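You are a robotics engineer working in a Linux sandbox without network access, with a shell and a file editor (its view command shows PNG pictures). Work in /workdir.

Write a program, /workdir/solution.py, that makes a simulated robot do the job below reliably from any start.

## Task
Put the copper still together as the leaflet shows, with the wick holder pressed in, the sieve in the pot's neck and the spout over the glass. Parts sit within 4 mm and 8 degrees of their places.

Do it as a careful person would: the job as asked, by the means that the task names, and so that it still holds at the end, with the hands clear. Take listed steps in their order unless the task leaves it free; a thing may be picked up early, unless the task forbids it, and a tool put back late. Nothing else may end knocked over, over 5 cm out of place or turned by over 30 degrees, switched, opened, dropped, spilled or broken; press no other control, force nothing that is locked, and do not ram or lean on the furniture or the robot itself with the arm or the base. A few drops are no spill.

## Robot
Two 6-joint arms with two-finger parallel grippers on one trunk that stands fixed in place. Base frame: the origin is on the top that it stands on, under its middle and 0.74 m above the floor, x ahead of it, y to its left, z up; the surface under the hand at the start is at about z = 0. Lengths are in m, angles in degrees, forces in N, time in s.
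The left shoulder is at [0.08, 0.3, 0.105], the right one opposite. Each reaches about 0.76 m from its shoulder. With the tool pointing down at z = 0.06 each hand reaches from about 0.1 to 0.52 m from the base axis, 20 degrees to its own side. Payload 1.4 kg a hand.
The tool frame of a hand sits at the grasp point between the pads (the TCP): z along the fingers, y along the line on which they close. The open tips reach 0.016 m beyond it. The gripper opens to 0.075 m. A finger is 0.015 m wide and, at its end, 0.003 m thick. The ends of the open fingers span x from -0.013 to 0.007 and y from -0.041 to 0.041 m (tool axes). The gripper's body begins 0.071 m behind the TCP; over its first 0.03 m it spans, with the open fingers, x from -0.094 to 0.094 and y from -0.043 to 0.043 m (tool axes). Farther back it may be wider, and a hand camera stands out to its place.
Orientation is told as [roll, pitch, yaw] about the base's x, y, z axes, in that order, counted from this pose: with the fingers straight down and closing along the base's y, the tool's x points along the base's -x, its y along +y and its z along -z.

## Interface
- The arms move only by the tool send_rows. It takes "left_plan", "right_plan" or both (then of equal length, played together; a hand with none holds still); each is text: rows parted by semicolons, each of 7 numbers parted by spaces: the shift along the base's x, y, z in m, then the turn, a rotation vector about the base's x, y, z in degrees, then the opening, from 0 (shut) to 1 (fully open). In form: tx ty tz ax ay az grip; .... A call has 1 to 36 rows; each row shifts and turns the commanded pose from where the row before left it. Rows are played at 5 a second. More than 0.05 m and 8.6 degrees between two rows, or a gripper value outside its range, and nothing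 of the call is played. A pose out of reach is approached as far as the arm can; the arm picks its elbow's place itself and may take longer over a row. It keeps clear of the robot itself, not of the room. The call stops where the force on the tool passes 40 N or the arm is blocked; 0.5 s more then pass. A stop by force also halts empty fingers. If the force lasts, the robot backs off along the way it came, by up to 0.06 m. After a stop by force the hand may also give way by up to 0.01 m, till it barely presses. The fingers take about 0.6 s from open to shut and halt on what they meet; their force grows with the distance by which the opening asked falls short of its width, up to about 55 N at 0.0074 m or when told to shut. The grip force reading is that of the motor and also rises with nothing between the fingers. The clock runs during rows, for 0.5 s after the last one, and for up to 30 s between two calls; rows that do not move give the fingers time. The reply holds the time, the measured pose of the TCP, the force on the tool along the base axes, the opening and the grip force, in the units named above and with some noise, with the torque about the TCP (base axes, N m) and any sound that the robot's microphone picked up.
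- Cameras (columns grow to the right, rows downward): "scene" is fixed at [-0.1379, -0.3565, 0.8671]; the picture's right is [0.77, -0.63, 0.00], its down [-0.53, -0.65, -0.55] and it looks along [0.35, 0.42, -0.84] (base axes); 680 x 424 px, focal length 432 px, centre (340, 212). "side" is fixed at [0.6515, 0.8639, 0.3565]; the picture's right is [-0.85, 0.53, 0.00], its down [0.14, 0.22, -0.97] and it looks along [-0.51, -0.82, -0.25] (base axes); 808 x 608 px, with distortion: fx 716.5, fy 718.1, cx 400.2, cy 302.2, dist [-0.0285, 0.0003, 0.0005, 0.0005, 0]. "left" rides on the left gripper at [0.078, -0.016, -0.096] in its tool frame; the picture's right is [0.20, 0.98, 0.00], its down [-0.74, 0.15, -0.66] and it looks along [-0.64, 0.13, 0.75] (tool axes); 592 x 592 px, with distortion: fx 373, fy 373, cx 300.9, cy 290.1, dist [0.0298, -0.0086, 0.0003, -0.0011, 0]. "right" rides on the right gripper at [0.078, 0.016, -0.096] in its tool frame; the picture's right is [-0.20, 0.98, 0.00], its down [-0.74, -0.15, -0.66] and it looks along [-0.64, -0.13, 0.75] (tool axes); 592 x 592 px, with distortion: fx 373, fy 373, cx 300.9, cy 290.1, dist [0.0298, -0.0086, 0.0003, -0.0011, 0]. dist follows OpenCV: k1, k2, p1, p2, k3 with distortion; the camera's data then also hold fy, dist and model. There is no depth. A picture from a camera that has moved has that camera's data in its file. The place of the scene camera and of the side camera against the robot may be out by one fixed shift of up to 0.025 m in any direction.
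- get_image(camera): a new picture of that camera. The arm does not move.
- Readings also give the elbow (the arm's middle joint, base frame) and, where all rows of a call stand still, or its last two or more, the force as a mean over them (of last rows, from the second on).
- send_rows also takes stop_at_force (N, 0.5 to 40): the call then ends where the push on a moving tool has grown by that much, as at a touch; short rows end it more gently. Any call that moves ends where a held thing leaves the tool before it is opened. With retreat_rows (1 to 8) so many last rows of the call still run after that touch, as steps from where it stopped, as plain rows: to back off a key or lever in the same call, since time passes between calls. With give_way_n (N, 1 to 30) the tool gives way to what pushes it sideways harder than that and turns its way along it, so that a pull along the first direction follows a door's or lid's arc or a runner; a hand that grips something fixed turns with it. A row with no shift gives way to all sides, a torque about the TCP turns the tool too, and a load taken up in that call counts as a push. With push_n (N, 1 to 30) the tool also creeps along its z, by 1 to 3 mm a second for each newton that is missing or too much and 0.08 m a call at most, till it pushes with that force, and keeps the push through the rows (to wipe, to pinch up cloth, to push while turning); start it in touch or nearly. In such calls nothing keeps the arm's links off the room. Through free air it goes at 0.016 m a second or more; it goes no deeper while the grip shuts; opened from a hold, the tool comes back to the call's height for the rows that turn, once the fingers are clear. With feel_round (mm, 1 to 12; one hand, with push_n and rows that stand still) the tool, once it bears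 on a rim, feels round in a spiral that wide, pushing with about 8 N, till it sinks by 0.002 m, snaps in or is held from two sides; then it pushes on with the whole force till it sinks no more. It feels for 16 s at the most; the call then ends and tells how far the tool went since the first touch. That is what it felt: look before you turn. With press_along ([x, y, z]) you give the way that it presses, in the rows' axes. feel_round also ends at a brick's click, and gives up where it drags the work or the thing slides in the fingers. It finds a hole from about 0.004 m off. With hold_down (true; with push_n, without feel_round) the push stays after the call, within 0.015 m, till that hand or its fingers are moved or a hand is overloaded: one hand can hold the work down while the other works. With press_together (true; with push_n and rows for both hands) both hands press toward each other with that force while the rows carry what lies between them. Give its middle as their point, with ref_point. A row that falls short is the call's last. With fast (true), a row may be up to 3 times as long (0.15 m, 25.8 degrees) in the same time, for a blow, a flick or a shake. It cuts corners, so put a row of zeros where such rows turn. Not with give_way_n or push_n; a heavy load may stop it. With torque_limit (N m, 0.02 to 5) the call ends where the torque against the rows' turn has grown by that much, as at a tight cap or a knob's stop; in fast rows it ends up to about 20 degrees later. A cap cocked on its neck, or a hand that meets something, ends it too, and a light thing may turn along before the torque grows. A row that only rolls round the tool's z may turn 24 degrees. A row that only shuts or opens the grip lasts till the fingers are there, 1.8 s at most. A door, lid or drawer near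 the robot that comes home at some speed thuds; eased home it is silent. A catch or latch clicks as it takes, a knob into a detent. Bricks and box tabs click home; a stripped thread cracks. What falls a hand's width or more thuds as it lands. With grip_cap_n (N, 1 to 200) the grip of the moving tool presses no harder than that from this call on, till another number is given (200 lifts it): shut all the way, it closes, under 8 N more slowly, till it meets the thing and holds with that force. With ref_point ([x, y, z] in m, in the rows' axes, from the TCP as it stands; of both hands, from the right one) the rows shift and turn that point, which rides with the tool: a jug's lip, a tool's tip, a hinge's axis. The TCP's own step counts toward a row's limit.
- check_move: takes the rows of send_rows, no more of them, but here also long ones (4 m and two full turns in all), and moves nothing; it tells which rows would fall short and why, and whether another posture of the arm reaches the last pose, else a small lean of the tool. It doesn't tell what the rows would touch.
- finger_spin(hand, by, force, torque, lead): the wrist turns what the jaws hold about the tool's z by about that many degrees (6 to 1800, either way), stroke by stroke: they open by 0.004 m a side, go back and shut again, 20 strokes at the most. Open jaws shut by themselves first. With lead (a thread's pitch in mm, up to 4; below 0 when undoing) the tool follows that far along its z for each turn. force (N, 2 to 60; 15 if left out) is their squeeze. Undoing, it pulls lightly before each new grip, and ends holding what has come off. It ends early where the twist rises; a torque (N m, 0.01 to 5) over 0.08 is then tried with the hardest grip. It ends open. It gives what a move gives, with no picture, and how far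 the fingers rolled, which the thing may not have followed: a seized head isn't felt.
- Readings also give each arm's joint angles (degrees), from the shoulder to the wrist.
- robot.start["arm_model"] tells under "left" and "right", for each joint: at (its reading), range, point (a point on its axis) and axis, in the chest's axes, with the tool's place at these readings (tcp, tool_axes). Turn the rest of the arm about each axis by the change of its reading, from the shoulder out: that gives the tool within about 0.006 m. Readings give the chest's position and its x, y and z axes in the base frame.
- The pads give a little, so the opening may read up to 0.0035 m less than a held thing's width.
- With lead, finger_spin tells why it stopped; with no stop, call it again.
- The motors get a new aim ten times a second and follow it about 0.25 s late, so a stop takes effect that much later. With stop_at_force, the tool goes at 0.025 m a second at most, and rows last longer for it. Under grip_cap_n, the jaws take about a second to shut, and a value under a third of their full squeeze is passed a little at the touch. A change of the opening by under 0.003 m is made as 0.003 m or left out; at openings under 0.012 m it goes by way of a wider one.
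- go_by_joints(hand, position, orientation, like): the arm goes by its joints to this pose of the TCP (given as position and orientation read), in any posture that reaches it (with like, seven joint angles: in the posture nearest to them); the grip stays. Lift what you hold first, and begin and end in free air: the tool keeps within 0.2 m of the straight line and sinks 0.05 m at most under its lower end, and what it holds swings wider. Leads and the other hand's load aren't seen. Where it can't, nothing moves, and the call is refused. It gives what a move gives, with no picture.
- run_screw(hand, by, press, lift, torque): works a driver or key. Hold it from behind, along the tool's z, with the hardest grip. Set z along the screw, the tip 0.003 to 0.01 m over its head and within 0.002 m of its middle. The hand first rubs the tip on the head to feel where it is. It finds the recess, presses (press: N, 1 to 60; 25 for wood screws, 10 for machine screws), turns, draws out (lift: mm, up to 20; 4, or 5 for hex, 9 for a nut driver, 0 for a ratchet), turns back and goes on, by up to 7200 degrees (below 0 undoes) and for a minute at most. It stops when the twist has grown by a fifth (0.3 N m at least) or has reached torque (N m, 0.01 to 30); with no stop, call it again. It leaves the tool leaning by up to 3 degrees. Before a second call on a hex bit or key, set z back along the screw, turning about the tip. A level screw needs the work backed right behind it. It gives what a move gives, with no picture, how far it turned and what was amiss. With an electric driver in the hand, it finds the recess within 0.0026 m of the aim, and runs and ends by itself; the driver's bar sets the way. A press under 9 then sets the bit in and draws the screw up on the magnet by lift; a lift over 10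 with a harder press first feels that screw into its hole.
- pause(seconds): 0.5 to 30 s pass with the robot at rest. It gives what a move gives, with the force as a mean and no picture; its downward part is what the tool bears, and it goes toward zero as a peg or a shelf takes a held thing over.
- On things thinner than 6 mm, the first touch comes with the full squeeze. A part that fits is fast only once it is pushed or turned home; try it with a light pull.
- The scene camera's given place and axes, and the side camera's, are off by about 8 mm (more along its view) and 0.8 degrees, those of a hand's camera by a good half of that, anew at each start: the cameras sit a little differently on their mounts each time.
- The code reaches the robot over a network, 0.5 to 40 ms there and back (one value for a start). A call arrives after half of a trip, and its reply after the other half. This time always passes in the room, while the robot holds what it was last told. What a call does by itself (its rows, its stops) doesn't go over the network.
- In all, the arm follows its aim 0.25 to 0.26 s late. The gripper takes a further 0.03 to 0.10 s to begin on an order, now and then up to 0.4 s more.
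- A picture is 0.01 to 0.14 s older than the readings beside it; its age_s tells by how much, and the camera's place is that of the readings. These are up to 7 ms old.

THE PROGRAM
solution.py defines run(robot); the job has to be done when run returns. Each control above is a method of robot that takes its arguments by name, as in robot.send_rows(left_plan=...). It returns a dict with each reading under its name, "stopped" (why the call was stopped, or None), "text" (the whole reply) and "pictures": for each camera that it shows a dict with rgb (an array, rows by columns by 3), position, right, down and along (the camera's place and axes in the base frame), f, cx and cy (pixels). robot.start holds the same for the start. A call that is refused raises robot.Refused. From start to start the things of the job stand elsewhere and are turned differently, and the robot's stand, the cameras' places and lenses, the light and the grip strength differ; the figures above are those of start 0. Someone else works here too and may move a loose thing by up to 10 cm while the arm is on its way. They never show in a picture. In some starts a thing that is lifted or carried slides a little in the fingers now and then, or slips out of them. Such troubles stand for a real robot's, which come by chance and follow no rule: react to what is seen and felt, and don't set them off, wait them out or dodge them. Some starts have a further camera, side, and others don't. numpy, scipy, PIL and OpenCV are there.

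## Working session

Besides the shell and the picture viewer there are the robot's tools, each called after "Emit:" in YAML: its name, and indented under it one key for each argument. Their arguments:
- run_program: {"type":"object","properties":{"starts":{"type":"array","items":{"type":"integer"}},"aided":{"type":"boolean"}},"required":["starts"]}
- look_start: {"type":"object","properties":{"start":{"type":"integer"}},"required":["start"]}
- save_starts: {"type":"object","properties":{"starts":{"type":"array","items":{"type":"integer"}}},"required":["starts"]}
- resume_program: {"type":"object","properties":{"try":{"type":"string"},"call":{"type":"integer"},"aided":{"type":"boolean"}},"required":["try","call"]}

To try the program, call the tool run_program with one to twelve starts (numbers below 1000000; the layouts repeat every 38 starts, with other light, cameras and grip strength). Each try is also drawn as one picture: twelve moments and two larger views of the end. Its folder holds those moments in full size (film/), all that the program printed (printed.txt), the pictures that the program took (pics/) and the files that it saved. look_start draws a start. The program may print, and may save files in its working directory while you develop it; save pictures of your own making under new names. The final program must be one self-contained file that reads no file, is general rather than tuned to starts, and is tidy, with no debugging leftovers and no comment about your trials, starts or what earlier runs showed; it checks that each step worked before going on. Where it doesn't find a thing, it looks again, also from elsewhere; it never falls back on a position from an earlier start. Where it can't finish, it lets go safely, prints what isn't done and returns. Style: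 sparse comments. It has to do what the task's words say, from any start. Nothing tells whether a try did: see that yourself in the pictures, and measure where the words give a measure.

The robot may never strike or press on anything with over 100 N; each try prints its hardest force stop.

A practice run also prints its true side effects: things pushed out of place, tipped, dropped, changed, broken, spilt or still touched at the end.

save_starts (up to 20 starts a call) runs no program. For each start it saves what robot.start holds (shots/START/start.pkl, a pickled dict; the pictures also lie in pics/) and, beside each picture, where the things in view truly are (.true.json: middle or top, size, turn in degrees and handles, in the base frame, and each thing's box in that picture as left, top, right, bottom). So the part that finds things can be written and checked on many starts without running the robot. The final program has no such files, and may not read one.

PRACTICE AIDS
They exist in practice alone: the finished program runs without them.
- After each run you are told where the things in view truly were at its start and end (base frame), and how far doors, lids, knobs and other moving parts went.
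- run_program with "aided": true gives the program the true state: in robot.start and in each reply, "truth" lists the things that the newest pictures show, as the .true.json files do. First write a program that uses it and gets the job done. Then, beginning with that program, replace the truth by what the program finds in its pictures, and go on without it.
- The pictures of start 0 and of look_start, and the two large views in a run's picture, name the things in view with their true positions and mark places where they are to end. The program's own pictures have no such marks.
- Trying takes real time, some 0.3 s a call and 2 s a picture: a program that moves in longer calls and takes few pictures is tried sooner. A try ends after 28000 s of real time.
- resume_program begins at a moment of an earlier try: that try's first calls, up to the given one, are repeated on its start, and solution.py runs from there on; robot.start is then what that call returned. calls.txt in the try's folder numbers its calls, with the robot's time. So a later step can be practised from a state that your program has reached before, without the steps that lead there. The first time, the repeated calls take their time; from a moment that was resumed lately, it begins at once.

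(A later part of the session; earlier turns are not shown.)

```bash
cd /workdir; cat dev/jlabel.py dev/label.py dev/truth.py dev/rv.py; ls -la data
```

```text
"""jlabel.py RUNGLOB...: labels for the pictures of job runs"""
from label import *
import rv,wrap
from wrap import mid
def frac(s,n):
    a,b=support(s,[n]).get(n,(0,0)); return a,b
def one(d,k,F=None):
    l,w,s=rv.load(d,k); names=[n for n in w.poses if s.in_view(n)]; still.LABEL_TRUST=TRUST; sup={}; ign=[]; tr={NAMES[t['name']]:t for t in l['truth'] or [] if t['name'] in NAMES}
    for n in names:
        a,b=frac(s,n)
        if b<8: continue
        st=w.state(); doubt=np.zeros(len(w.cov)); doubt[w.slots[n]]=[.001]*3+[.003 if n in FIXTURES else .02]*3
        if b>25 and a<.6*b:
            s.fit([n],[(4,2),(4,1.2)],np.diag(doubt**2)); a2,b2=frac(s,n)
            if a2-.15*b2>a-.15*b+1: a,b=a2,b2
            else: w.restore(st); s.aim()
        sup[n]=(a,b); bad=b>40 and a/b<LIMIT.get(n,.17)
        if n in tr and n!='leaflet':
            t=tr[n]; T=w.where(n); e=apply(T,mid(n))-t['centre']
            bad|=(norm(e)>OFF and a<.4*b) or abs(tilt(T)/DEG-t['tilt'])>10
        if bad:
            ign.append((w.centre(n),SHAPES[n].radius*1.2,n))
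            if n in tr and n!='leaflet': ign.append((tr[n]['centre'],SHAPES[n].radius*1.2,n))
    ign+=[(t['centre'],max(t['size'])*.7,n) for n,t in tr.items() if n not in w.poses]
    lab=render(s,[(c,r) for c,r,n in ign if n not in FIXTURES])
    for n in {n for _,_,n in ign if n in FIXTURES}:
        m=((OWNER[np.minimum(lab,len(OWNER)-1)]==NUMBER[n])&(lab<255)).astype('u1'); e=cv2.morphologyEx(m,cv2.MORPH_GRADIENT,np.ones((13,13),'u1'))>0
        lab[e&((m>0)|(lab==0))]=255
    a,b=np.sum(list(sup.values())+[(0,1)],0)
    return train.pack(s.rgb[:,:,::-1],lab,qa=a/b if b>60 else .5,sup=sup,file=(d,k),bad=sorted({n for _,_,n in ign}),load=s.arm.load)
TRUST=float(os.environ.get('TRUST',0)); OFF=float(os.environ.get('OFF',.004)); LIMIT={'glass':.1,'leaflet':.1,'board':.12}
if __name__=='__main__':
    for g in sys.argv[1:]:
        for d in sorted(glob.glob('/workdir/runs/'+g)):
            out='/workdir/data/j%s.pkl'%d.split('/')[-1]; t=time.process_time()
            if os.path.exists(out): continue
            D=[one(d,k) for k in range(1,len(glob.glob(d+'/looks/*'))+1)]
            pickle.dump(D,open(out,'wb')); import collections
            print(d[-12:],len(D),'qa %.2f'%np.median([x['qa'] for x in D]),dict(collections.Counter(n for x in D for n in x['bad'])),'%.0fs'%(time.process_time()-t),flush=True)
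import os,sys; os.environ.setdefault('OPENBLAS_NUM_THREADS','1')
from truth import *
import still,pickle,glob,time,train
cv2.setNumThreads(1)
np.set_printoptions(precision=2,suppress=True,linewidth=200)
def shots(d):
    L=pickle.load(open(d+'/log.pkl','rb'))
    files=[f for f in sorted(glob.glob(d+'/pics/*.png'),key=lambda f:int(f.split('/')[-1].split('_')[0])) if not f.split('/')[-1].startswith('000_')]
    assert len(files)==len(L)
    for l,f in zip(L,files): l['pic']['rgb']=cv2.imread(f)[:,:,::-1].copy(); l['file']=f
    return L
def setq(w,l):
    for h,a in w.arms.items(): w.move(a,l['q'][h],l['gap'][h])
def support(s,bodies,sig=1.2):
    out={}
    for o in s.outlines(bodies):
        T=s.frame(o.body); p,n=s.place(apply(T,o.points),o.along@T[:3,:3].T); m,c=s.to_edges(p,n,sig); out[o.body]=(float((c*np.exp(-.5*(m/.8)**2)).sum()),len(c))
    return out
def render(s,ignore=()):
    w=s.world; y,x=np.mgrid[:ROWS,:592]; rays=s.rays(np.c_[x.ravel(),y.ravel()]); t,k=w.cast(s.eye,rays); k=k.astype('u1')
    k[(k>1)&(s.eye[2]+np.where(k>1,t,0)*rays[:,2]<-.0005)]=0
    sub=(slice(1,None,4),)*2; r4=rays.reshape(ROWS,592,3)[sub].reshape(-1,3); t4=cv2.dilate(np.where(k>1,t,0).reshape(ROWS,592).astype('f'),np.ones((5,5),'u1'))[sub].ravel()
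    hid=w.behind_robot(s.arm,s.eye,r4,t4).reshape(ROWS//4,148).repeat(4,0).repeat(4,1).ravel()
    k[hid&(k>1)]=255; k[(k==1)&(t>.17)&(norm(s.eye+np.minimum(t,1)[:,None]*rays-s.tool[:3,3])>.13)]=255
    for c,r in ignore:
        c=np.array(c)-s.eye; k[(c@c-(rays@c)**2<r*r)&(rays@c>0)&(t>norm(c)-r)]=255
    k=k.reshape(ROWS,592); hand=(k==1).astype('u1'); k[(cv2.morphologyEx(hand,cv2.MORPH_GRADIENT,np.ones((7,7),'u1'))>0)&(y>345)]=255
    return k
COL=np.random.default_rng(1).integers(40,255,(256,3)).astype('u1'); COL[0]=0; COL[255]=255
def tint(rgb,l):
    im=rgb[:,:,::-1].copy(); e=(l!=np.roll(l,1,0))|(l!=np.roll(l,1,1)); m=l>1; im[m]=im[m]*.75+COL[l][m]*.25; im[e]=(0,255,0); return im[::-1,::-1]
def label(d):
    L=shots(d); w=World(); S=[]; tr={}
    for l in L[::-1]:
        for t in l['truth']:
            if t['name'] in NAMES: tr[NAMES[t['name']]]=t
    first=dict(tr); lying=[n for n,t in tr.items() if 3<t['tilt']<177]; now={}
    def follow(l,cur):
        for t in l['truth']:
            n=NAMES.get(t['name'])
            if n and n not in lying and (norm(np.subtract(t['centre'],cur[n]['centre']))>.0015): cur[n]=t; put(n,t)
    def put(n,t): w.put(n,from_truth(t),[.0004,.0004,1e-4,.001,.001,.01] if n!='pipe' else [.0004,.0004,.0005,.01,.01,.01])
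    for n,T in poses_from(first.values()).items():
        if n=='board': w.put(n,T,[.0015,.0015,1e-4,.001,.001,.004])
        elif n not in lying: put(n,first[n])
    w.loosen('leaflet',[.002,.002,.002,.01,.01,.01])
    for l in L: setq(w,l); S.append(Sight(w,w.arms[l['hand']],l['pic']))
    def sweep(order,after=None):
        for i in order:
            l,s=L[i],S[i]; setq(w,l); follow(l,tr); s.aim(); l['m']=s.absorb([]); l['err']=s.arm.error
            if after: after(i)
    every=list(range(len(L))); sweep(every)
    for h in SIDE: w.loosen(h,ARM_DOUBT*np.repeat([.15,1],[18,6]))
    sweep(every[::-1]); bad=[]; info={}
    for n in lying:
        t=first[n]; c=np.array(t['centre']); views=[]
        if max(norm(np.subtract(u['centre'],c)) for l in L for u in l['truth'] if u['name']==t['name'])>.003: bad.append(n); continue
        for l,s in zip(L,S):
            setq(w,l); s.arm.error=l['err']; s.aim()
            if s.inside(s.project(c[None]))[0] and unhidden(w,s.arm,s.eye,c[None])[0]: views.append((norm(c-s.eye),l,s))
        views=sorted(views,key=lambda v:v[0])[:4]; keep=w.state(); res=[]
        def trial(T,rounds):
            tot=0; w.poses[n]=T; doubt=np.zeros(len(w.cov)); doubt[w.slots[n]]=[.001,.001,.0007,.04,.04,.04]
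            for _,l,s in views:
                setq(w,l); s.arm.error=l['err']; s.aim()
                if rounds: s.fit([n],rounds,np.diag(doubt**2))
                a,b=support(s,[n],1.2 if rounds else 2).get(n,(0,0)); tot+=a-.15*b
            return tot,w.poses[n]
        still.LABEL_TRUST=.3
        res=[trial(from_truth(t,lie,roll),[]) for lie in((0,90,180,270) if n=="coil" else range(0,360,15)) for roll in(range(0,360,20) if n=='coil' else [0])]
        res=sorted([trial(T,[(6,2.5),(4,1.3)]) for _,T in sorted(res,key=lambda r:-r[0])[:5 if n=='coil' else 4]],key=lambda r:-r[0])
        T=res[0][1]; info[n]=(round(res[0][0]),round(res[1][0]),round((np.arctan2(T[1,2],T[0,2])/DEG-t['yaw'])%360),round(tilt(T)/DEG),(1e3*(apply(T,SHAPES[n].centre*[0,0,1])-c)).round(1))
        w.restore(keep); w.put(n,T,[.001,.001,.0007,.05,.05,.05])
        if not views: bad.append(n); del w.poses[n]
    still.LABEL_TRUST=.3
    sweep(every); out=[]; qa=[]
    def emit(i):
        l,s=L[i],S[i]; sup=support(s,[n for n in w.poses if s.in_view(n)]); a,b=np.sum([v for k,v in sup.items()]+[(0,1)],0)
        ign=[(u['centre'],max(u['size'])*.7) for u in l['truth'] if NAMES.get(u['name']) in bad]
        qa.append(a/b if b>60 else .5); out.append(train.pack(s.rgb[:,:,::-1],render(s,ign),qa=qa[-1],sup=sup,file=l['file']))
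        l['camera'],l['poses']=s.camera,dict(w.poses)
    sweep(every[::-1],emit)
    B=w.poses['board']; rel=lambda n:np.r_[(inv(B)@w.poses[n])[:2,3]*1e3].round(1)
    print(d[-7:],'qa %.2f %.2f'%(np.median(qa),min(qa)),info,bad,[k for k in PARTS if k not in first],B[:2,3]*1e3,flush=True)
    for l in L: l['pic'].pop('rgb')
    k=d.split('start')[-1]; pickle.dump(out,open(f'/workdir/data/s{k}.pkl','wb')); pickle.dump(L,open(f'/workdir/data/fit{k}.pkl','wb')); still.LABEL_TRUST=1
    return out
def show(D,path='/workdir/tmp/a.jpg',cols=4,size=(444,336)):
    import mont; mont.mont([tint(*train.unpack(d)) for d in D],cols,path,size,['%.2f'%d.get('qa',0) for d in D])
if __name__=='__main__':
    for k in sys.argv[1:]: label(glob.glob(f'/workdir/runs/01[0-3]_start{k}')[0])
"""Development only: a world made from the truth."""
from still import *
NAMES={'spirit burner':'burner','iron trivet':'trivet','copper pot':'pot','herb sieve':'sieve','copper column':'column','copper onion dome':'dome','small glass':'glass','copper cooling pail':'pail','copper coil':'coil','swan neck pipe':'pipe','round thermometer':'thermometer','wick holder':'wick','leaflet':'leaflet'}
def from_truth(t,lie=0,roll=0):
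    n=NAMES[t['name']]; R=spin(2,t['yaw']*DEG)
    if t['tilt']>3: R=spin(2,(t['yaw']+lie)*DEG)@spin(1,t['tilt']*DEG)@spin(2,roll*DEG)
    mid=np.array([{'pail':.013,'pipe':.065}.get(n,0),0,t['size'][2]/2])
    return pose(R[:3,:3],np.array(t['centre'])-R[:3,:3]@mid)
def poses_from(truth):
    P={NAMES[t['name']]:from_truth(t) for t in truth if t['name'] in NAMES}
    c=np.array([t for t in truth if 'swan' in t['name']][0]['centre'])*[1,1,0]
    P['board']=shift(c+(-.14,.3606,0))@spin(2,-np.pi/2)
    return P
class Fake:
    """A robot that does exactly what it is told."""
    class Refused(Exception): pass
    def __init__(s):
        s.T={h:pose(DOWN,[.398,.295*SIDE[h],.118]) for h in SIDE}; s.g=dict.fromkeys(SIDE,1.); s.t=0; s.calls=0; s.start=s.reply()
    def reply(s):
        r={'stopped':None,'text':'','t':s.t}
        for h in SIDE:
            r[h+'_position']=s.T[h][:3,3]; r[h+'_orientation']=Rotation.from_matrix(s.T[h][:3,:3]@DOWN).as_euler('xyz',degrees=True); r[h+'_finger_gap']=s.g[h]*FULL
        return r
    def send_rows(s,**kw):
        s.calls+=1
        for h in SIDE:
            for row in kw.get(h+'_plan','').split(';'):
                if not row: continue
                v=np.array(row.split(),float); assert norm(v[:3])<=.05 and norm(v[3:6])<=8.6,v
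                s.T[h]=nudge(s.T[h],v[:6]*[1,1,1,DEG,DEG,DEG]); s.g[h]=v[6]; s.t+=.2
        return s.reply()
"""rv.py RUN pic,pic,... [net|fit|both|redo]: overlays for the pictures of a run"""
import os,sys; os.environ.setdefault('OPENBLAS_NUM_THREADS','1')
from truth import *
import pickle,glob,mont
COL=np.random.default_rng(1).integers(40,255,(256,3)).astype('u1'); COL[0]=0; COL[1]=(60,60,60); COL[255]=255
def files(d): return [f for f in sorted(glob.glob(d+'/pics/*.png'),key=lambda f:int(f.split('/')[-1].split('_')[0])) if not f.split('/')[-1].startswith('000_') and 'scene' not in f]
def load(d,k,key='after'):
    l=pickle.load(open(d+'/looks/%03d.pkl'%k,'rb')); F=files(d); n=len(glob.glob(d+'/looks/*')); f=F[k-1+max(0,len(F)-n)]
    l['shot']['rgb']=cv2.imread(f)[:,:,::-1].copy(); w=pickle.loads(l[key]); return l,w,Sight(w,w.arms[l['hand']],l['shot'])
def draw(s,scale=1):
    im=cv2.resize(s.rgb[:,:,::-1],None,fx=scale,fy=scale,interpolation=cv2.INTER_CUBIC); w=s.world
    for o in s.outlines([n for n in w.poses if s.in_view(n)]+[0,1]):
        p=(s.project(apply(s.frame(o.body),o.points))+.5)*scale-.5
        for x,y in np.rint(p).astype(int): im[y:y+1+(scale>2),x:x+1+(scale>2)]=(0,255,0)
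    return im
def net(s,scale=1): return cv2.resize(COL[s.labels],None,fx=2*scale,fy=2*scale,interpolation=cv2.INTER_NEAREST)
if __name__=='__main__':
    d=glob.glob('/workdir/runs/*'+sys.argv[1])[-1]; mode=sys.argv[3] if len(sys.argv)>3 else 'fit'; ims=[]; tags=[]; zoom=sys.argv[4] if len(sys.argv)>4 else None
    for k in map(int,sys.argv[2].split(',')):
        l,w,s=load(d,k,'before' if mode=='redo' else 'after'); sc=3 if zoom else 1
        if mode=='redo': print(k,{n:round(m.score,2) for n,m in s.absorb([n for n in SHAPES if n not in l['done']]).items()})
        for im in ([draw(s,sc)] if mode!='net' else [])+([net(s,sc)] if mode in('net','both') else []):
            if zoom:
                c=s.project((w.centre(zoom) if zoom in w.poses else s.tool[:3,3])[None])[0]; h=int(sys.argv[5]) if len(sys.argv)>5 else 74
                im=cv2.getRectSubPix(im,(6*h,int(4.5*h)),tuple(map(float,c*sc)))
            ims.append(im[::-1,::-1].copy()); tags.append(str(k))
    n=len(ims); mont.mont(ims,2 if n<=4 else 3 if n<=9 and mode!='both' else 4,'/workdir/tmp/a.jpg',(592,448) if n<=4 else (444,336),tags)
total 350424
drwxr-xr-x  3 agent agent      4096 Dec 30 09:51 .
drwxr-xr-x 10 agent agent      4096 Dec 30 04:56 ..
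-rw-r--r--  1 agent agent  13716479 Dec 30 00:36 boot.pkl
-rw-r--r--  1 agent agent   1195490 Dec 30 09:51 ema.pkl
-rw-r--r--  1 agent agent    229654 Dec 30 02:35 fit38.pkl
-rw-r--r--  1 agent agent    237115 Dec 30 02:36 fit39.pkl
-rw-r--r--  1 agent agent    235555 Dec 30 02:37 fit40.pkl
-rw-r--r--  1 agent agent    238542 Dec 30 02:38 fit41.pkl
-rw-r--r--  1 agent agent    239530 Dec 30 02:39 fit42.pkl
-rw-r--r--  1 agent agent    219862 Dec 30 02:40 fit43.pkl
-rw-r--r--  1 agent agent    226077 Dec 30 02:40 fit44.pkl
-rw-r--r--  1 agent agent    241853 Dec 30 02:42 fit45.pkl
-rw-r--r--  1 agent agent    225894 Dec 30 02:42 fit46.pkl
-rw-r--r--  1 agent agent    238398 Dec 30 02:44 fit47.pkl
-rw-r--r--  1 agent agent    228912 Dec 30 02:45 fit48.pkl
-rw-r--r--  1 agent agent    239056 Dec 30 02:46 fit49.pkl
-rw-r--r--  1 agent agent    226782 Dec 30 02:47 fit50.pkl
-rw-r--r--  1 agent agent    231776 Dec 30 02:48 fit51.pkl
-rw-r--r--  1 agent agent    223801 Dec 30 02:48 fit52.pkl
-rw-r--r--  1 agent agent    231581 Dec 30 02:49 fit53.pkl
-rw-r--r--  1 agent agent    240313 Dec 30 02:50 fit54.pkl
-rw-r--r--  1 agent agent    220160 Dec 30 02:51 fit55.pkl
-rw-r--r--  1 agent agent    225473 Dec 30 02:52 fit56.pkl
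-rw-r--r--  1 agent agent    222513 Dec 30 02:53 fit57.pkl
-rw-r--r--  1 agent agent    233522 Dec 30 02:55 fit58.pkl
-rw-r--r--  1 agent agent    239813 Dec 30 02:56 fit59.pkl
-rw-r--r--  1 agent agent    246225 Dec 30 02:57 fit60.pkl
-rw-r--r--  1 agent agent    212103 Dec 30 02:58 fit61.pkl
-rw-r--r--  1 agent agent    219911 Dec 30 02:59 fit62.pkl
-rw-r--r--  1 agent agent    233081 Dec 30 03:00 fit63.pkl
-rw-r--r--  1 agent agent    223139 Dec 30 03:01 fit64.pkl
-rw-r--r--  1 agent agent    231516 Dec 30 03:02 fit65.pkl
-rw-r--r--  1 agent agent    231122 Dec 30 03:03 fit66.pkl
-rw-r--r--  1 agent agent    241030 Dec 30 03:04 fit67.pkl
-rw-r--r--  1 agent agent    227351 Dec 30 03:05 fit68.pkl
-rw-r--r--  1 agent agent    236915 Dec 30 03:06 fit69.pkl
-rw-r--r--  1 agent agent    234617 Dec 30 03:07 fit70.pkl
-rw-r--r--  1 agent agent    227259 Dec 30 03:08 fit71.pkl
-rw-r--r--  1 agent agent    232324 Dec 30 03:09 fit72.pkl
-rw-r--r--  1 agent agent    237402 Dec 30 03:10 fit73.pkl
-rw-r--r--  1 agent agent    227462 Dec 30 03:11 fit74.pkl
-rw-r--r--  1 agent agent    231579 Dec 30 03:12 fit75.pkl
-rw-r--r--  1 agent agent   9015530 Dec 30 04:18 j022_start39.pkl
-rw-r--r--  1 agent agent  14605597 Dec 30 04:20 j022_start41.pkl
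-rw-r--r--  1 agent agent   8327879 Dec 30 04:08 j023_start114.pkl
-rw-r--r--  1 agent agent   3816970 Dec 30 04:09 j023_start116.pkl
-rw-r--r--  1 agent agent  11062325 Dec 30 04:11 j023_start121.pkl
-rw-r--r--  1 agent agent  10162222 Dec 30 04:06 j023_start124.pkl
-rw-r--r--  1 agent agent   9029668 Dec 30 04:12 j023_start126.pkl
-rw-r--r--  1 agent agent   8185891 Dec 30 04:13 j023_start131.pkl
-rw-r--r--  1 agent agent   7960335 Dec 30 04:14 j023_start134.pkl
-rw-r--r--  1 agent agent   7228433 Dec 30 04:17 j023_start148.pkl
-rw-r--r--  1 agent agent  10262317 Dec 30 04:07 j023_start149.pkl
-rw-r--r--  1 agent agent     92510 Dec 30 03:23 poses.pkl
-rw-r--r--  1 agent agent 108473253 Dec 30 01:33 r1.pkl
-rw-r--r--  1 agent agent   3464233 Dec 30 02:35 s38.pkl
-rw-r--r--  1 agent agent   3451688 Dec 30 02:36 s39.pkl
-rw-r--r--  1 agent agent   3329484 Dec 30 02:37 s40.pkl
-rw-r--r--  1 agent agent   3148493 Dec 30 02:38 s41.pkl
-rw-r--r--  1 agent agent   3180686 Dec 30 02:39 s42.pkl
-rw-r--r--  1 agent agent   3047741 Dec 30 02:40 s43.pkl
-rw-r--r--  1 agent agent   3439550 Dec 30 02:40 s44.pkl
-rw-r--r--  1 agent agent   3409576 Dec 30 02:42 s45.pkl
-rw-r--r--  1 agent agent   3488018 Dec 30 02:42 s46.pkl
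-rw-r--r--  1 agent agent   2918133 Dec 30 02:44 s47.pkl
-rw-r--r--  1 agent agent   3170464 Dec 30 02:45 s48.pkl
-rw-r--r--  1 agent agent   3706818 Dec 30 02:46 s49.pkl
-rw-r--r--  1 agent agent   3169473 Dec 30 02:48 s52.pkl
-rw-r--r--  1 agent agent   3269239 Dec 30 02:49 s53.pkl
-rw-r--r--  1 agent agent   3209526 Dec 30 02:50 s54.pkl
-rw-r--r--  1 agent agent   3073842 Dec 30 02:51 s55.pkl
-rw-r--r--  1 agent agent   3373336 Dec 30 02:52 s56.pkl
-rw-r--r--  1 agent agent   3431745 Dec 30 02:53 s57.pkl
-rw-r--r--  1 agent agent   3242248 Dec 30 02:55 s58.pkl
-rw-r--r--  1 agent agent   3489003 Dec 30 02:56 s59.pkl
-rw-r--r--  1 agent agent   3471748 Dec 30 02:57 s60.pkl
-rw-r--r--  1 agent agent   3073536 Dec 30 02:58 s61.pkl
-rw-r--r--  1 agent agent   3202770 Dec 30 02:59 s62.pkl
-rw-r--r--  1 agent agent   3318021 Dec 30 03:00 s63.pkl
-rw-r--r--  1 agent agent   3308501 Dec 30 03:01 s64.pkl
-rw-r--r--  1 agent agent   3493910 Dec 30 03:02 s65.pkl
-rw-r--r--  1 agent agent   2863884 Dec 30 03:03 s66.pkl
-rw-r--r--  1 agent agent   3545812 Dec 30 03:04 s67.pkl
-rw-r--r--  1 agent agent   3338403 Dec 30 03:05 s68.pkl
-rw-r--r--  1 agent agent   3499628 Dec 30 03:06 s69.pkl
-rw-r--r--  1 agent agent   3724476 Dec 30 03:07 s70.pkl
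-rw-r--r--  1 agent agent   3272871 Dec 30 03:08 s71.pkl
-rw-r--r--  1 agent agent   3425194 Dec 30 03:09 s72.pkl
-rw-r--r--  1 agent agent   3025073 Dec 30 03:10 s73.pkl
-rw-r--r--  1 agent agent   3129751 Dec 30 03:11 s74.pkl
-rw-r--r--  1 agent agent   3600415 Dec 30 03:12 s75.pkl
drwxr-xr-x  2 agent agent      4096 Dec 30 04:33 val
-rw-r--r--  1 agent agent   1195490 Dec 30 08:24 w.pkl
-rw-r--r--  1 agent agent    654722 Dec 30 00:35 w0.pkl
-rw-r--r--  1 agent agent    654722 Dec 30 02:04 w1.pkl
-rw-r--r--  1 agent agent    654722 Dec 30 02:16 w2.pkl
-rw-r--r--  1 agent agent    654722 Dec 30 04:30 w3.pkl
-rw-r--r--  1 agent agent   1195490 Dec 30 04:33 w3g.pkl
-rw-r--r--  1 agent agent   1195490 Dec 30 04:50 w4a.pkl
-rw-r--r--  1 agent agent   1195490 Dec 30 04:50 w4b.pkl
```

```bash
cd /workdir; cat dev/train.py dev/hog.py dev/cal.py dev/ev.py | cut -c1-260; grep -n 'STOP' -B12 runs/027_start207/log.txt | cut -c1-230 | head -50
```

```text
import os,sys; os.environ.setdefault('OPENBLAS_NUM_THREADS','1')
import numpy as np,cv2,pickle,time,glob
from scipy.linalg.blas import sgemm
cv2.setNumThreads(1)
from still import LABELS,OWNER,SHAPES
NC=len(LABELS); F=np.float32
WID=[24,40,48,64,64]; HEAD=32
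def shapes():
    S=[(9*12,WID[0])]
    for l,b in zip(range(1,5),(1,2,1,2)):
        S+=[(4*WID[l-1],WID[l])]+[(9*WID[l],WID[l])]*b
    for l in (3,2,1): S+=[(WID[l+1],WID[l]),(9*WID[l],WID[l])]
    return S+[(WID[1],4*HEAD),(WID[0],HEAD),(HEAD,NC)]
def init(rng):
    W=[]
    for i,(a,b) in enumerate(shapes()):
        w=np.zeros((a+1,b),F); w[:-1]=rng.normal(0,1,(a,b))*np.sqrt((0.6 if a%9==0 and i else 1.3)/a); W.append(w)
    W[-1][:-1]*=.3; W[-1][-1,2:]=-3
    return W
def acc(c,a,b): sgemm(1.,b.T,a.T,1.,c.T,overwrite_c=True)
class V:
    def __init__(s,x): s.x=x; s.g=None
    def add(s,g): s.g=g if s.g is None else s.g+g
class Tape:
    def __init__(s,W): s.W=W; s.G=[None]*len(W); s.i=0; s.t=[]
    def conv(s,v,relu=False,need=True):
        i=s.i; s.i+=1; W=s.W[i]; n,h,w,c=v.x.shape; co=W.shape[1]
        if len(W)==c+1:
            X=v.x.reshape(-1,c); y=X@W[:-1]; y+=W[-1]
            if relu: np.maximum(y,0,out=y)
            o=V(y.reshape(n,h,w,co))
            def back():
                g=o.g.reshape(-1,co)
                if relu: g=g*(y>0)
                s.G[i]=np.r_[X.T@g,np.ones((1,len(g)),F)@g]; v.add((g@W[:-1].T).reshape(v.x.shape))
        else:
            R=w+1; M=n*(h+1)*R; P=np.zeros((M+2*R+2,c),F); P[R+1:R+1+M].reshape(n,h+1,R,c)[:,:h,:w]=v.x
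            offs=[a*R+b for a in range(3) for b in range(3)]; Y=np.empty((M,co),F); Y[:]=W[-1]; B=2048
            for m in range(0,M,B):
                e=min(M,m+B)
                for k,f in enumerate(offs): acc(Y[m:e],P[m+f:e+f],W[k*c:(k+1)*c])
            y=Y.reshape(n,h+1,R,co)[:,:h,:w]; y=np.maximum(y,0) if relu else y.copy(); o=V(y)
            def back():
                Q=np.zeros((M+2*R+2,co),F); g=Q[R+1:R+1+M]; g.reshape(n,h+1,R,co)[:,:h,:w]=o.g*(y>0) if relu else o.g
                G=np.zeros_like(W); G[-1]=np.ones(M,F)@g; D=np.zeros((M,c),F) if need else None
                WT=[np.ascontiguousarray(W[k*c:(k+1)*c].T) for k in range(9)]
                for m in range(0,M,B):
                    e=min(M,m+B)
                    for k,f in enumerate(offs):
                        sgemm(1.,g[m:e].T,P[m+f:e+f].T,1.,G[k*c:(k+1)*c].T,trans_b=True,overwrite_c=True)
                        if need: acc(D[m:e],Q[m+2*R+2-f:e+2*R+2-f],WT[k])
                s.G[i]=G
                if need: v.add(D.reshape(n,h+1,R,c)[:,:h,:w])
        s.t.append(back); return o
    def op(s,v,f,b):
        o=V(f(v.x)); s.t.append(lambda:v.add(b(o.g))); return o
    def plus(s,a,b,relu=False):
        y=a.x+b.x
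        if relu: np.maximum(y,0,out=y)
        o=V(y)
        def back():
            g=o.g*(y>0) if relu else o.g; a.add(g); b.add(g)
        s.t.append(back); return o
def fold(x): n,h,w,c=x.shape; return x.reshape(n,h//2,2,w//2,2*c).swapaxes(2,3).reshape(n,h//2,w//2,4*c)
def unfold(x): n,h,w,c=x.shape; return x.reshape(n,h,w,2,c//2).swapaxes(2,3).reshape(n,2*h,2*w,c//4)
def halve(g): g=g[:,::2]+g[:,1::2]; return g[:,:,::2]+g[:,:,1::2]
def net(t,x):
    sk=[t.conv(V(fold(x)),True,False)]
    for b in (1,2,1,2):
        v=t.conv(t.op(sk[-1],fold,unfold),True)
        for _ in range(b): v=t.plus(v,t.conv(v,True))
        sk.append(v)
    for s in sk[3:0:-1]:
        v=t.plus(t.op(t.conv(v),lambda x:x.repeat(2,1).repeat(2,2),halve),s,True); v=t.plus(v,t.conv(v,True))
    a=t.op(t.conv(v),unfold,fold)
    return t.plus(a,t.conv(sk[0]),True)
CW=np.r_[.5,.5,[{'leaflet':.4,'board':.6,'board strip':.6,'board rack':.7,'pot':1,'pail':1,'pail inside':1}.get(l,5 if l in('wick tip','wick plug','thermometer stem') else 3 if l.split()[0] in('wick','thermometer','sieve') or l in('pail spout','pipe end','pipe
def grads(W,x,lab,rng):
    t=Tape(W); v=net(t,x); n,h,w,c=v.x.shape
    L=fold(lab[...,None]).reshape(-1,4); edge=np.stack([cv2.morphologyEx(l[::2,::2],cv2.MORPH_GRADIENT,np.ones((3,3),'u1'))>0 for l in lab]).ravel()
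    cw=CW[L]; wt=cw.max(1)*(cw.min(1)>0)*(1+2*edge); keep=np.where(edge,1,np.where(L[:,0]>1,.4,.15)).astype(F)
    i=np.flatnonzero((rng.random(len(L),F)<keep)&(wt>0)); wt=(wt[i]/keep[i]/len(L)).astype(F); L=L[i]
    X=v.x.reshape(-1,c)[i]; z=W[-1][:-1].T@X.T+W[-1][-1][:,None]; z-=z.max(0); p=np.exp(np.maximum(z,-30)); s=p.sum(0); p/=s; a=np.arange(len(i))
    loss=float(wt@(np.log(s)-z[L.T,a].mean(0)))
    for k in range(4): p[L[:,k],a]-=.25
    p*=wt; t.G[-1]=np.r_[X.T@p.T,p.sum(1)[None]]; g=np.zeros((n*h*w,c),F); g[i]=p.T@W[-1][:-1].T; v.g=g.reshape(v.x.shape)
    while t.t: t.t.pop()()
    return loss,t.G
def ortho(g):
    X=g/(np.linalg.norm(g)+1e-12); T=X.shape[0]>X.shape[1]; X=X.T if T else X
    for _ in range(5): A=X@X.T; X=3.4445*X+(-4.775*A+2.0315*A@A)@X
    return X.T if T else X
def pack(bgr,lab,**more):
    spots={}
    for k in np.unique(lab):
        if 1<k<255:
            y,x=np.nonzero(lab==k)
            if len(y)>12: j=np.random.randint(0,len(y),6); spots.setdefault(int(OWNER[k]),[]).append(np.c_[x[j],y[j]])
    return dict(jpg=cv2.imencode('.jpg',bgr,[cv2.IMWRITE_JPEG_QUALITY,94,cv2.IMWRITE_JPEG_SAMPLING_FACTOR,cv2.IMWRITE_JPEG_SAMPLING_FACTOR_444])[1],png=cv2.imencode('.png',lab)[1],
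                spots={k:np.concatenate(v).astype('i2') for k,v in spots.items()},area={k:int((OWNER[np.minimum(lab,NC-1)]==k)[lab<255].sum()) for k in spots},**more)
def unpack(d): return cv2.imdecode(d['jpg'],1)[:,:,::-1].copy(),cv2.imdecode(d['png'],0)
class Feed:
    def __init__(s,D,rng,size=192):
        s.D,s.rng,s.size=D,rng,size; s.by={}
        for i,d in enumerate(D):
            for k in d['spots']: s.by.setdefault(k,[]).append((i,min(d['area'][k],4000)**.5*d.get('w',1)))
        s.by={k:(np.array([a for a,b in v]),np.cumsum([b for a,b in v])) for k,v in s.by.items()}
        s.keys=[k for k in s.by for _ in range({0:4,1:1,3:4,13:3}.get(k,2))]; s.noise=rng.normal(0,1,(size*3,size*3,3)).astype(F); s.cut=[]; s.pool=[]
    def warp(s,im,lab,c,jit):
        r=s.rng; n=s.size; a=r.uniform(-180,180) if r.random()<.3 else r.normal(0,20); sc=np.exp(r.normal(.03,.2))
        A=cv2.getRotationMatrix2D((0,0),a,sc)[:,:2]@(np.diag([r.choice([-1,1]),1])+r.normal(0,.03,(2,2))); M=np.c_[A,n/2+r.uniform(-jit,jit,2)*n-A@c]
        return cv2.warpAffine(im,M,(n,n),flags=cv2.INTER_LINEAR,borderMode=cv2.BORDER_REPLICATE if r.random()<.5 else cv2.BORDER_CONSTANT),cv2.warpAffine(lab,M,(n,n),flags=cv2.INTER_NEAREST,borderValue=255)
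    def refill(s):
        r=s.rng; k=s.keys[r.integers(len(s.keys))]; ids,cum=s.by[k]; d=s.D[ids[np.searchsorted(cum,r.random()*cum[-1])]]; im,lab=unpack(d)
        x,l=s.warp(im,lab,d['spots'][k][r.integers(len(d['spots'][k]))],.3); s.pool.append((x,l))
        if k>1 and d['area'][k]>400:
            m=(OWNER[np.minimum(l,NC-1)]==k)&(l<255)
            if m.sum()>300 and list(SHAPES)[k]!='glass': s.cut=s.cut[-40:]+[(x.copy(),l.copy(),m)]
        if r.random()<.45: s.pool.append(s.warp(im,lab,r.uniform(70,[520,380]),0))
        else:
            k=list(d['spots'])[r.integers(len(d['spots']))]; s.pool.append(s.warp(im,lab,d['spots'][k][r.integers(len(d['spots'][k]))],.35))
    def one(s):
        r=s.rng; n=s.size
        while len(s.pool)<24: s.refill()
        x,l=s.pool.pop(r.integers(len(s.pool))); x=x.astype(F)
        if s.cut and r.random()<.25:
            y,ly,m=s.cut[r.integers(len(s.cut))]; m=m&(l!=1)&(l!=255); a=cv2.blur(m.astype(F),(2,2) if 0 else (3,3))[...,None]; a=np.clip(a*1.5-.25,0,1); x+=a*(y-x); l=np.where(m,ly,l)
        if r.random()<.35: x=cv2.GaussianBlur(x,(0,0),r.uniform(.4,1.2))
        elif r.random()<.2: x=x+(x-cv2.GaussianBlur(x,(0,0),1))*r.uniform(0,1)
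        sat=np.exp(r.normal(0,.1)); A=(np.eye(3)*sat+(1-sat)/3)*np.exp(r.normal(0,.04,(3,1))+r.normal(0,.16))*np.exp(c:=r.normal(0,.08))
        x=cv2.transform(x,np.c_[A,np.full(3,100*(1-np.exp(c)))]); i,j=r.integers(0,2*n,2); x+=s.noise[i:i+n,j:j+n]*F(abs(r.normal(0,2.5)))
        return np.clip(x,0,255)*F(1/64)-2,l
    def batch(s,n):
        b=[s.one() for _ in range(n)]; return np.stack([a for a,_ in b]),np.stack([a for _,a in b])
if __name__=='__main__':
    out,minutes,lr=sys.argv[1],float(sys.argv[2]),float(sys.argv[3]); start=sys.argv[4]
    D=[d for g in sys.argv[5:] for f in sorted(glob.glob(g)) for d in pickle.load(open(f,'rb'))]
    rng=np.random.default_rng(); W=init(rng) if start=='-' else pickle.load(open(start,'rb')); print(len(D),'pictures',sum(w.size for w in W),'weights',flush=True)
    feeds=[(Feed(D,rng,160),4),(Feed(D,rng,192),3),(Feed(D,rng,160),4),(Feed(D,rng,320),1)]; M=[0*w for w in W]; S=[0*w for w in W]; t0=time.process_time(); it=0; run=[]; E=[w.copy() for w in W]
    while (u:=(time.process_time()-t0)/60/minutes)<1:
        it+=1; G=None
        for feed,count in feeds:
            loss,g=grads(W,*feed.batch(count),rng); run.append(loss); G=g if G is None else [a+b for a,b in zip(G,g)]
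        gn=np.sqrt(sum((g*g).sum() for g in G)); ref=gn if it==1 else .98*ref+.02*min(gn,2*ref); G=[g*F(min(1,1.5*ref/gn)) for g in G]
        a=F(lr*min(1,it/60)*min(1,(1-u)/.7+.01))
        for i,(w,g,m,s) in enumerate(zip(W,G,M,S)):
            m*=.93; m+=.07*g; s*=.99; s+=.01*g*g; ad=m/(np.sqrt(s/(1-.99**it))+1e-12)
            if i<len(W)-1: w[:-1]*=1-a*.02; w[:-1]-=a*ortho(.93*m[:-1]+.07*g[:-1])*F(max(1,w.shape[1]/w.shape[0])**.5); w[-1]-=.3*a*ad[-1]
            else: w-=.4*a*ad
            E[i]+=.02*(w-E[i])
        if it%1000==0: print(it,'%.2f'%u,'%.4f'%np.mean(run),flush=True); run=[]; pickle.dump(E,open(out,'wb'))
    pickle.dump(E,open(out,'wb')); print('done',it)
"""hog.py WORKER [START]: trains the shared weights; ../tmp/lr.txt holds 'lr first last' (linear decay between those steps)"""
from train import *
k=int(sys.argv[1]); os.nice(19); SH='/workdir/tmp/shared.f32'; sizes=[(a+1,b) for a,b in shapes()]; ends=np.cumsum([a*b for a,b in sizes])
if len(sys.argv)>2: np.concatenate([w.ravel() for w in pickle.load(open(sys.argv[2],'rb'))]+[[0]]).astype(F).tofile(SH)
mem=np.asarray(np.memmap(SH,F,'r+')); W=[mem[e-a*b:e].reshape(a,b) for (a,b),e in zip(sizes,ends)]
rng=np.random.default_rng(); have={}; M=[0*w for w in W]; S=[0*w for w in W]; E=[w.copy() for w in W]; it=0; run=[]
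while True:
    if it%500==0:
        files=sorted(glob.glob('/workdir/data/s[0-9]*.pkl')+glob.glob('/workdir/data/j0*.pkl'))
        if set(files)!=set(have):
            have={f:have.get(f) or pickle.load(open(f,'rb')) for f in files}; D=[d for f in files for d in have[f]]
            feeds=[(Feed(D,rng,160),4),(Feed(D,rng,192),3),(Feed(D,rng,160),4),(Feed(D,rng,320),1)]; print(len(D),'pictures',flush=True)
    if it%50==0: lr,first,last=map(float,open('/workdir/tmp/lr.txt').read().split())
    if mem[-1]>=last: break
    it+=1; mem[-1]+=1; G=None; C=[w.copy() for w in W]
    for feed,count in feeds:
        loss,g=grads(C,*feed.batch(count),rng); run.append(loss); G=g if G is None else [a+b for a,b in zip(G,g)]
    gn=np.sqrt(sum((g*g).sum() for g in G)); ref=gn if it==1 else .98*ref+.02*min(gn,2*ref); G=[g*F(min(1,1.5*ref/gn)) for g in G]
    a=F(lr*min(1,it/60)*min(1,(last-mem[-1])/(last-first)+.01))
    for i,(w,g,m,s) in enumerate(zip(W,G,M,S)):
        m*=.93; m+=.07*g; s*=.99; s+=.01*g*g; ad=m/(np.sqrt(s/(1-.99**it))+1e-12)
        if i<len(W)-1: w[:-1]-=a*(ortho(.93*m[:-1]+.07*g[:-1])*F(max(1,w.shape[1]/w.shape[0])**.5)+.012*w[:-1]); w[-1]-=.3*a*ad[-1]
        else: w-=.4*a*ad
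        E[i]+=.005*(w-E[i])
    if it%500==0 and k==0: pickle.dump(E,open('/workdir/data/ema.tmp','wb')); os.replace('/workdir/data/ema.tmp','/workdir/data/ema.pkl')
    if it%2000==0: print(int(mem[-1]),'%.4f'%np.mean(run),flush=True); run=[]
if k==0: pickle.dump(E,open('/workdir/data/ema.pkl','wb'))
"""cal.py IN OUT ALPHA: takes the training's class weights out of the last bias"""
from train import *
W=pickle.load(open(sys.argv[1],'rb')); W[-1][-1]-=float(sys.argv[3])*np.log(CW[:NC]); pickle.dump(W,open(sys.argv[2],'wb'))
"""ev.py NET GLOB: overlap per part, and false patches"""
import os,sys; os.environ.setdefault('OPENBLAS_NUM_THREADS','1')
import train,still,pickle,glob,cv2,numpy as np
from still import *
W=pickle.load(open(sys.argv[1],'rb')); D=[d for g in sys.argv[2:] for f in sorted(glob.glob(g)) for d in pickle.load(open(f,'rb'))]
I={n:[] for n in SHAPES}; FP={n:0 for n in SHAPES}; worst=[]
for d in D:
    im,lab=train.unpack(d); p=segment(im,W)@OWNED; lab=lab[::2,::2]; ok=lab<255; own=OWNER[np.minimum(lab,len(OWNER)-1)]
    for n,k in NUMBER.items():
        m=(own==k)&ok; q=p[...,k]*ok
        if m.sum()>40: I[n].append((q*m).sum()/np.maximum(q,m).sum()); worst.append((I[n][-1],n,int(m.sum())*4,d['file']))
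        elif (q>.5).sum()>m.sum()+30: FP[n]+=1
print(len(D),' '.join('%s %.2f/%.2f/%d'%(n[:4],np.median(v),np.percentile(v,10),FP[n]) for n,v in I.items() if v))
pickle.dump(sorted(worst,key=lambda w:w[0]),open('../tmp/worst.pkl','wb'))
179-  pic 121 c345 l 0.2s  | 
180-ADVANCE pot
181-  pic 122 c347 r 0.7s pot:0.96/15535 | pot[13.2  1.3 -0.1]/0.0(0.0)
182-  pick pot 
183-  pic 123 c350 l 0.3s pot:0.91/23712 siev:0.36/623 | pot[13.1  1.1 -0. ]/0.0(0.0)
184-  pic 124 c352 l 0.5s pot:0.93/34988 siev:0.40/881 | pot[13.1  1.1 -0. ]/0.0(0.0)
185-  pic 125 c355 l 0.5s pot:0.93/49881 siev:0.33/1023 | pot[13.1  1.  -0. ]/0.0(0.0)
186-  pic 126 c359 l 0.4s pot:0.86/51600 siev:0.01/397 | pot[12.8  0.2 -0. ]/0.6(1.0)
187-  pic 127 c362 l 0.3s pot:0.78/40258 | pot[11.7  1.1  3.1]/89.7(89.0)
188-  tilt 90 at [ 389.7 -371.9  145.2] low 95
189-  forget pot
190-   SOUND ['heard: thud']
191:   STOP stopped in row 5 (left hand): the force on the tool passed its limit at 77 N (the readings are from after the stop); the commanded pose is now the measured one
192-!! the left arm was stopped: stopped in row 5 (left hand): the force on the tool passed its limit at 77 N (the readings are from after the stop); the commanded pose is now the measured one
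193:   STOP stopped in row 4 (left hand): the force on the tool passed its limit at 40 N (the readings are from after the stop); the commanded pose is now the measured one
```

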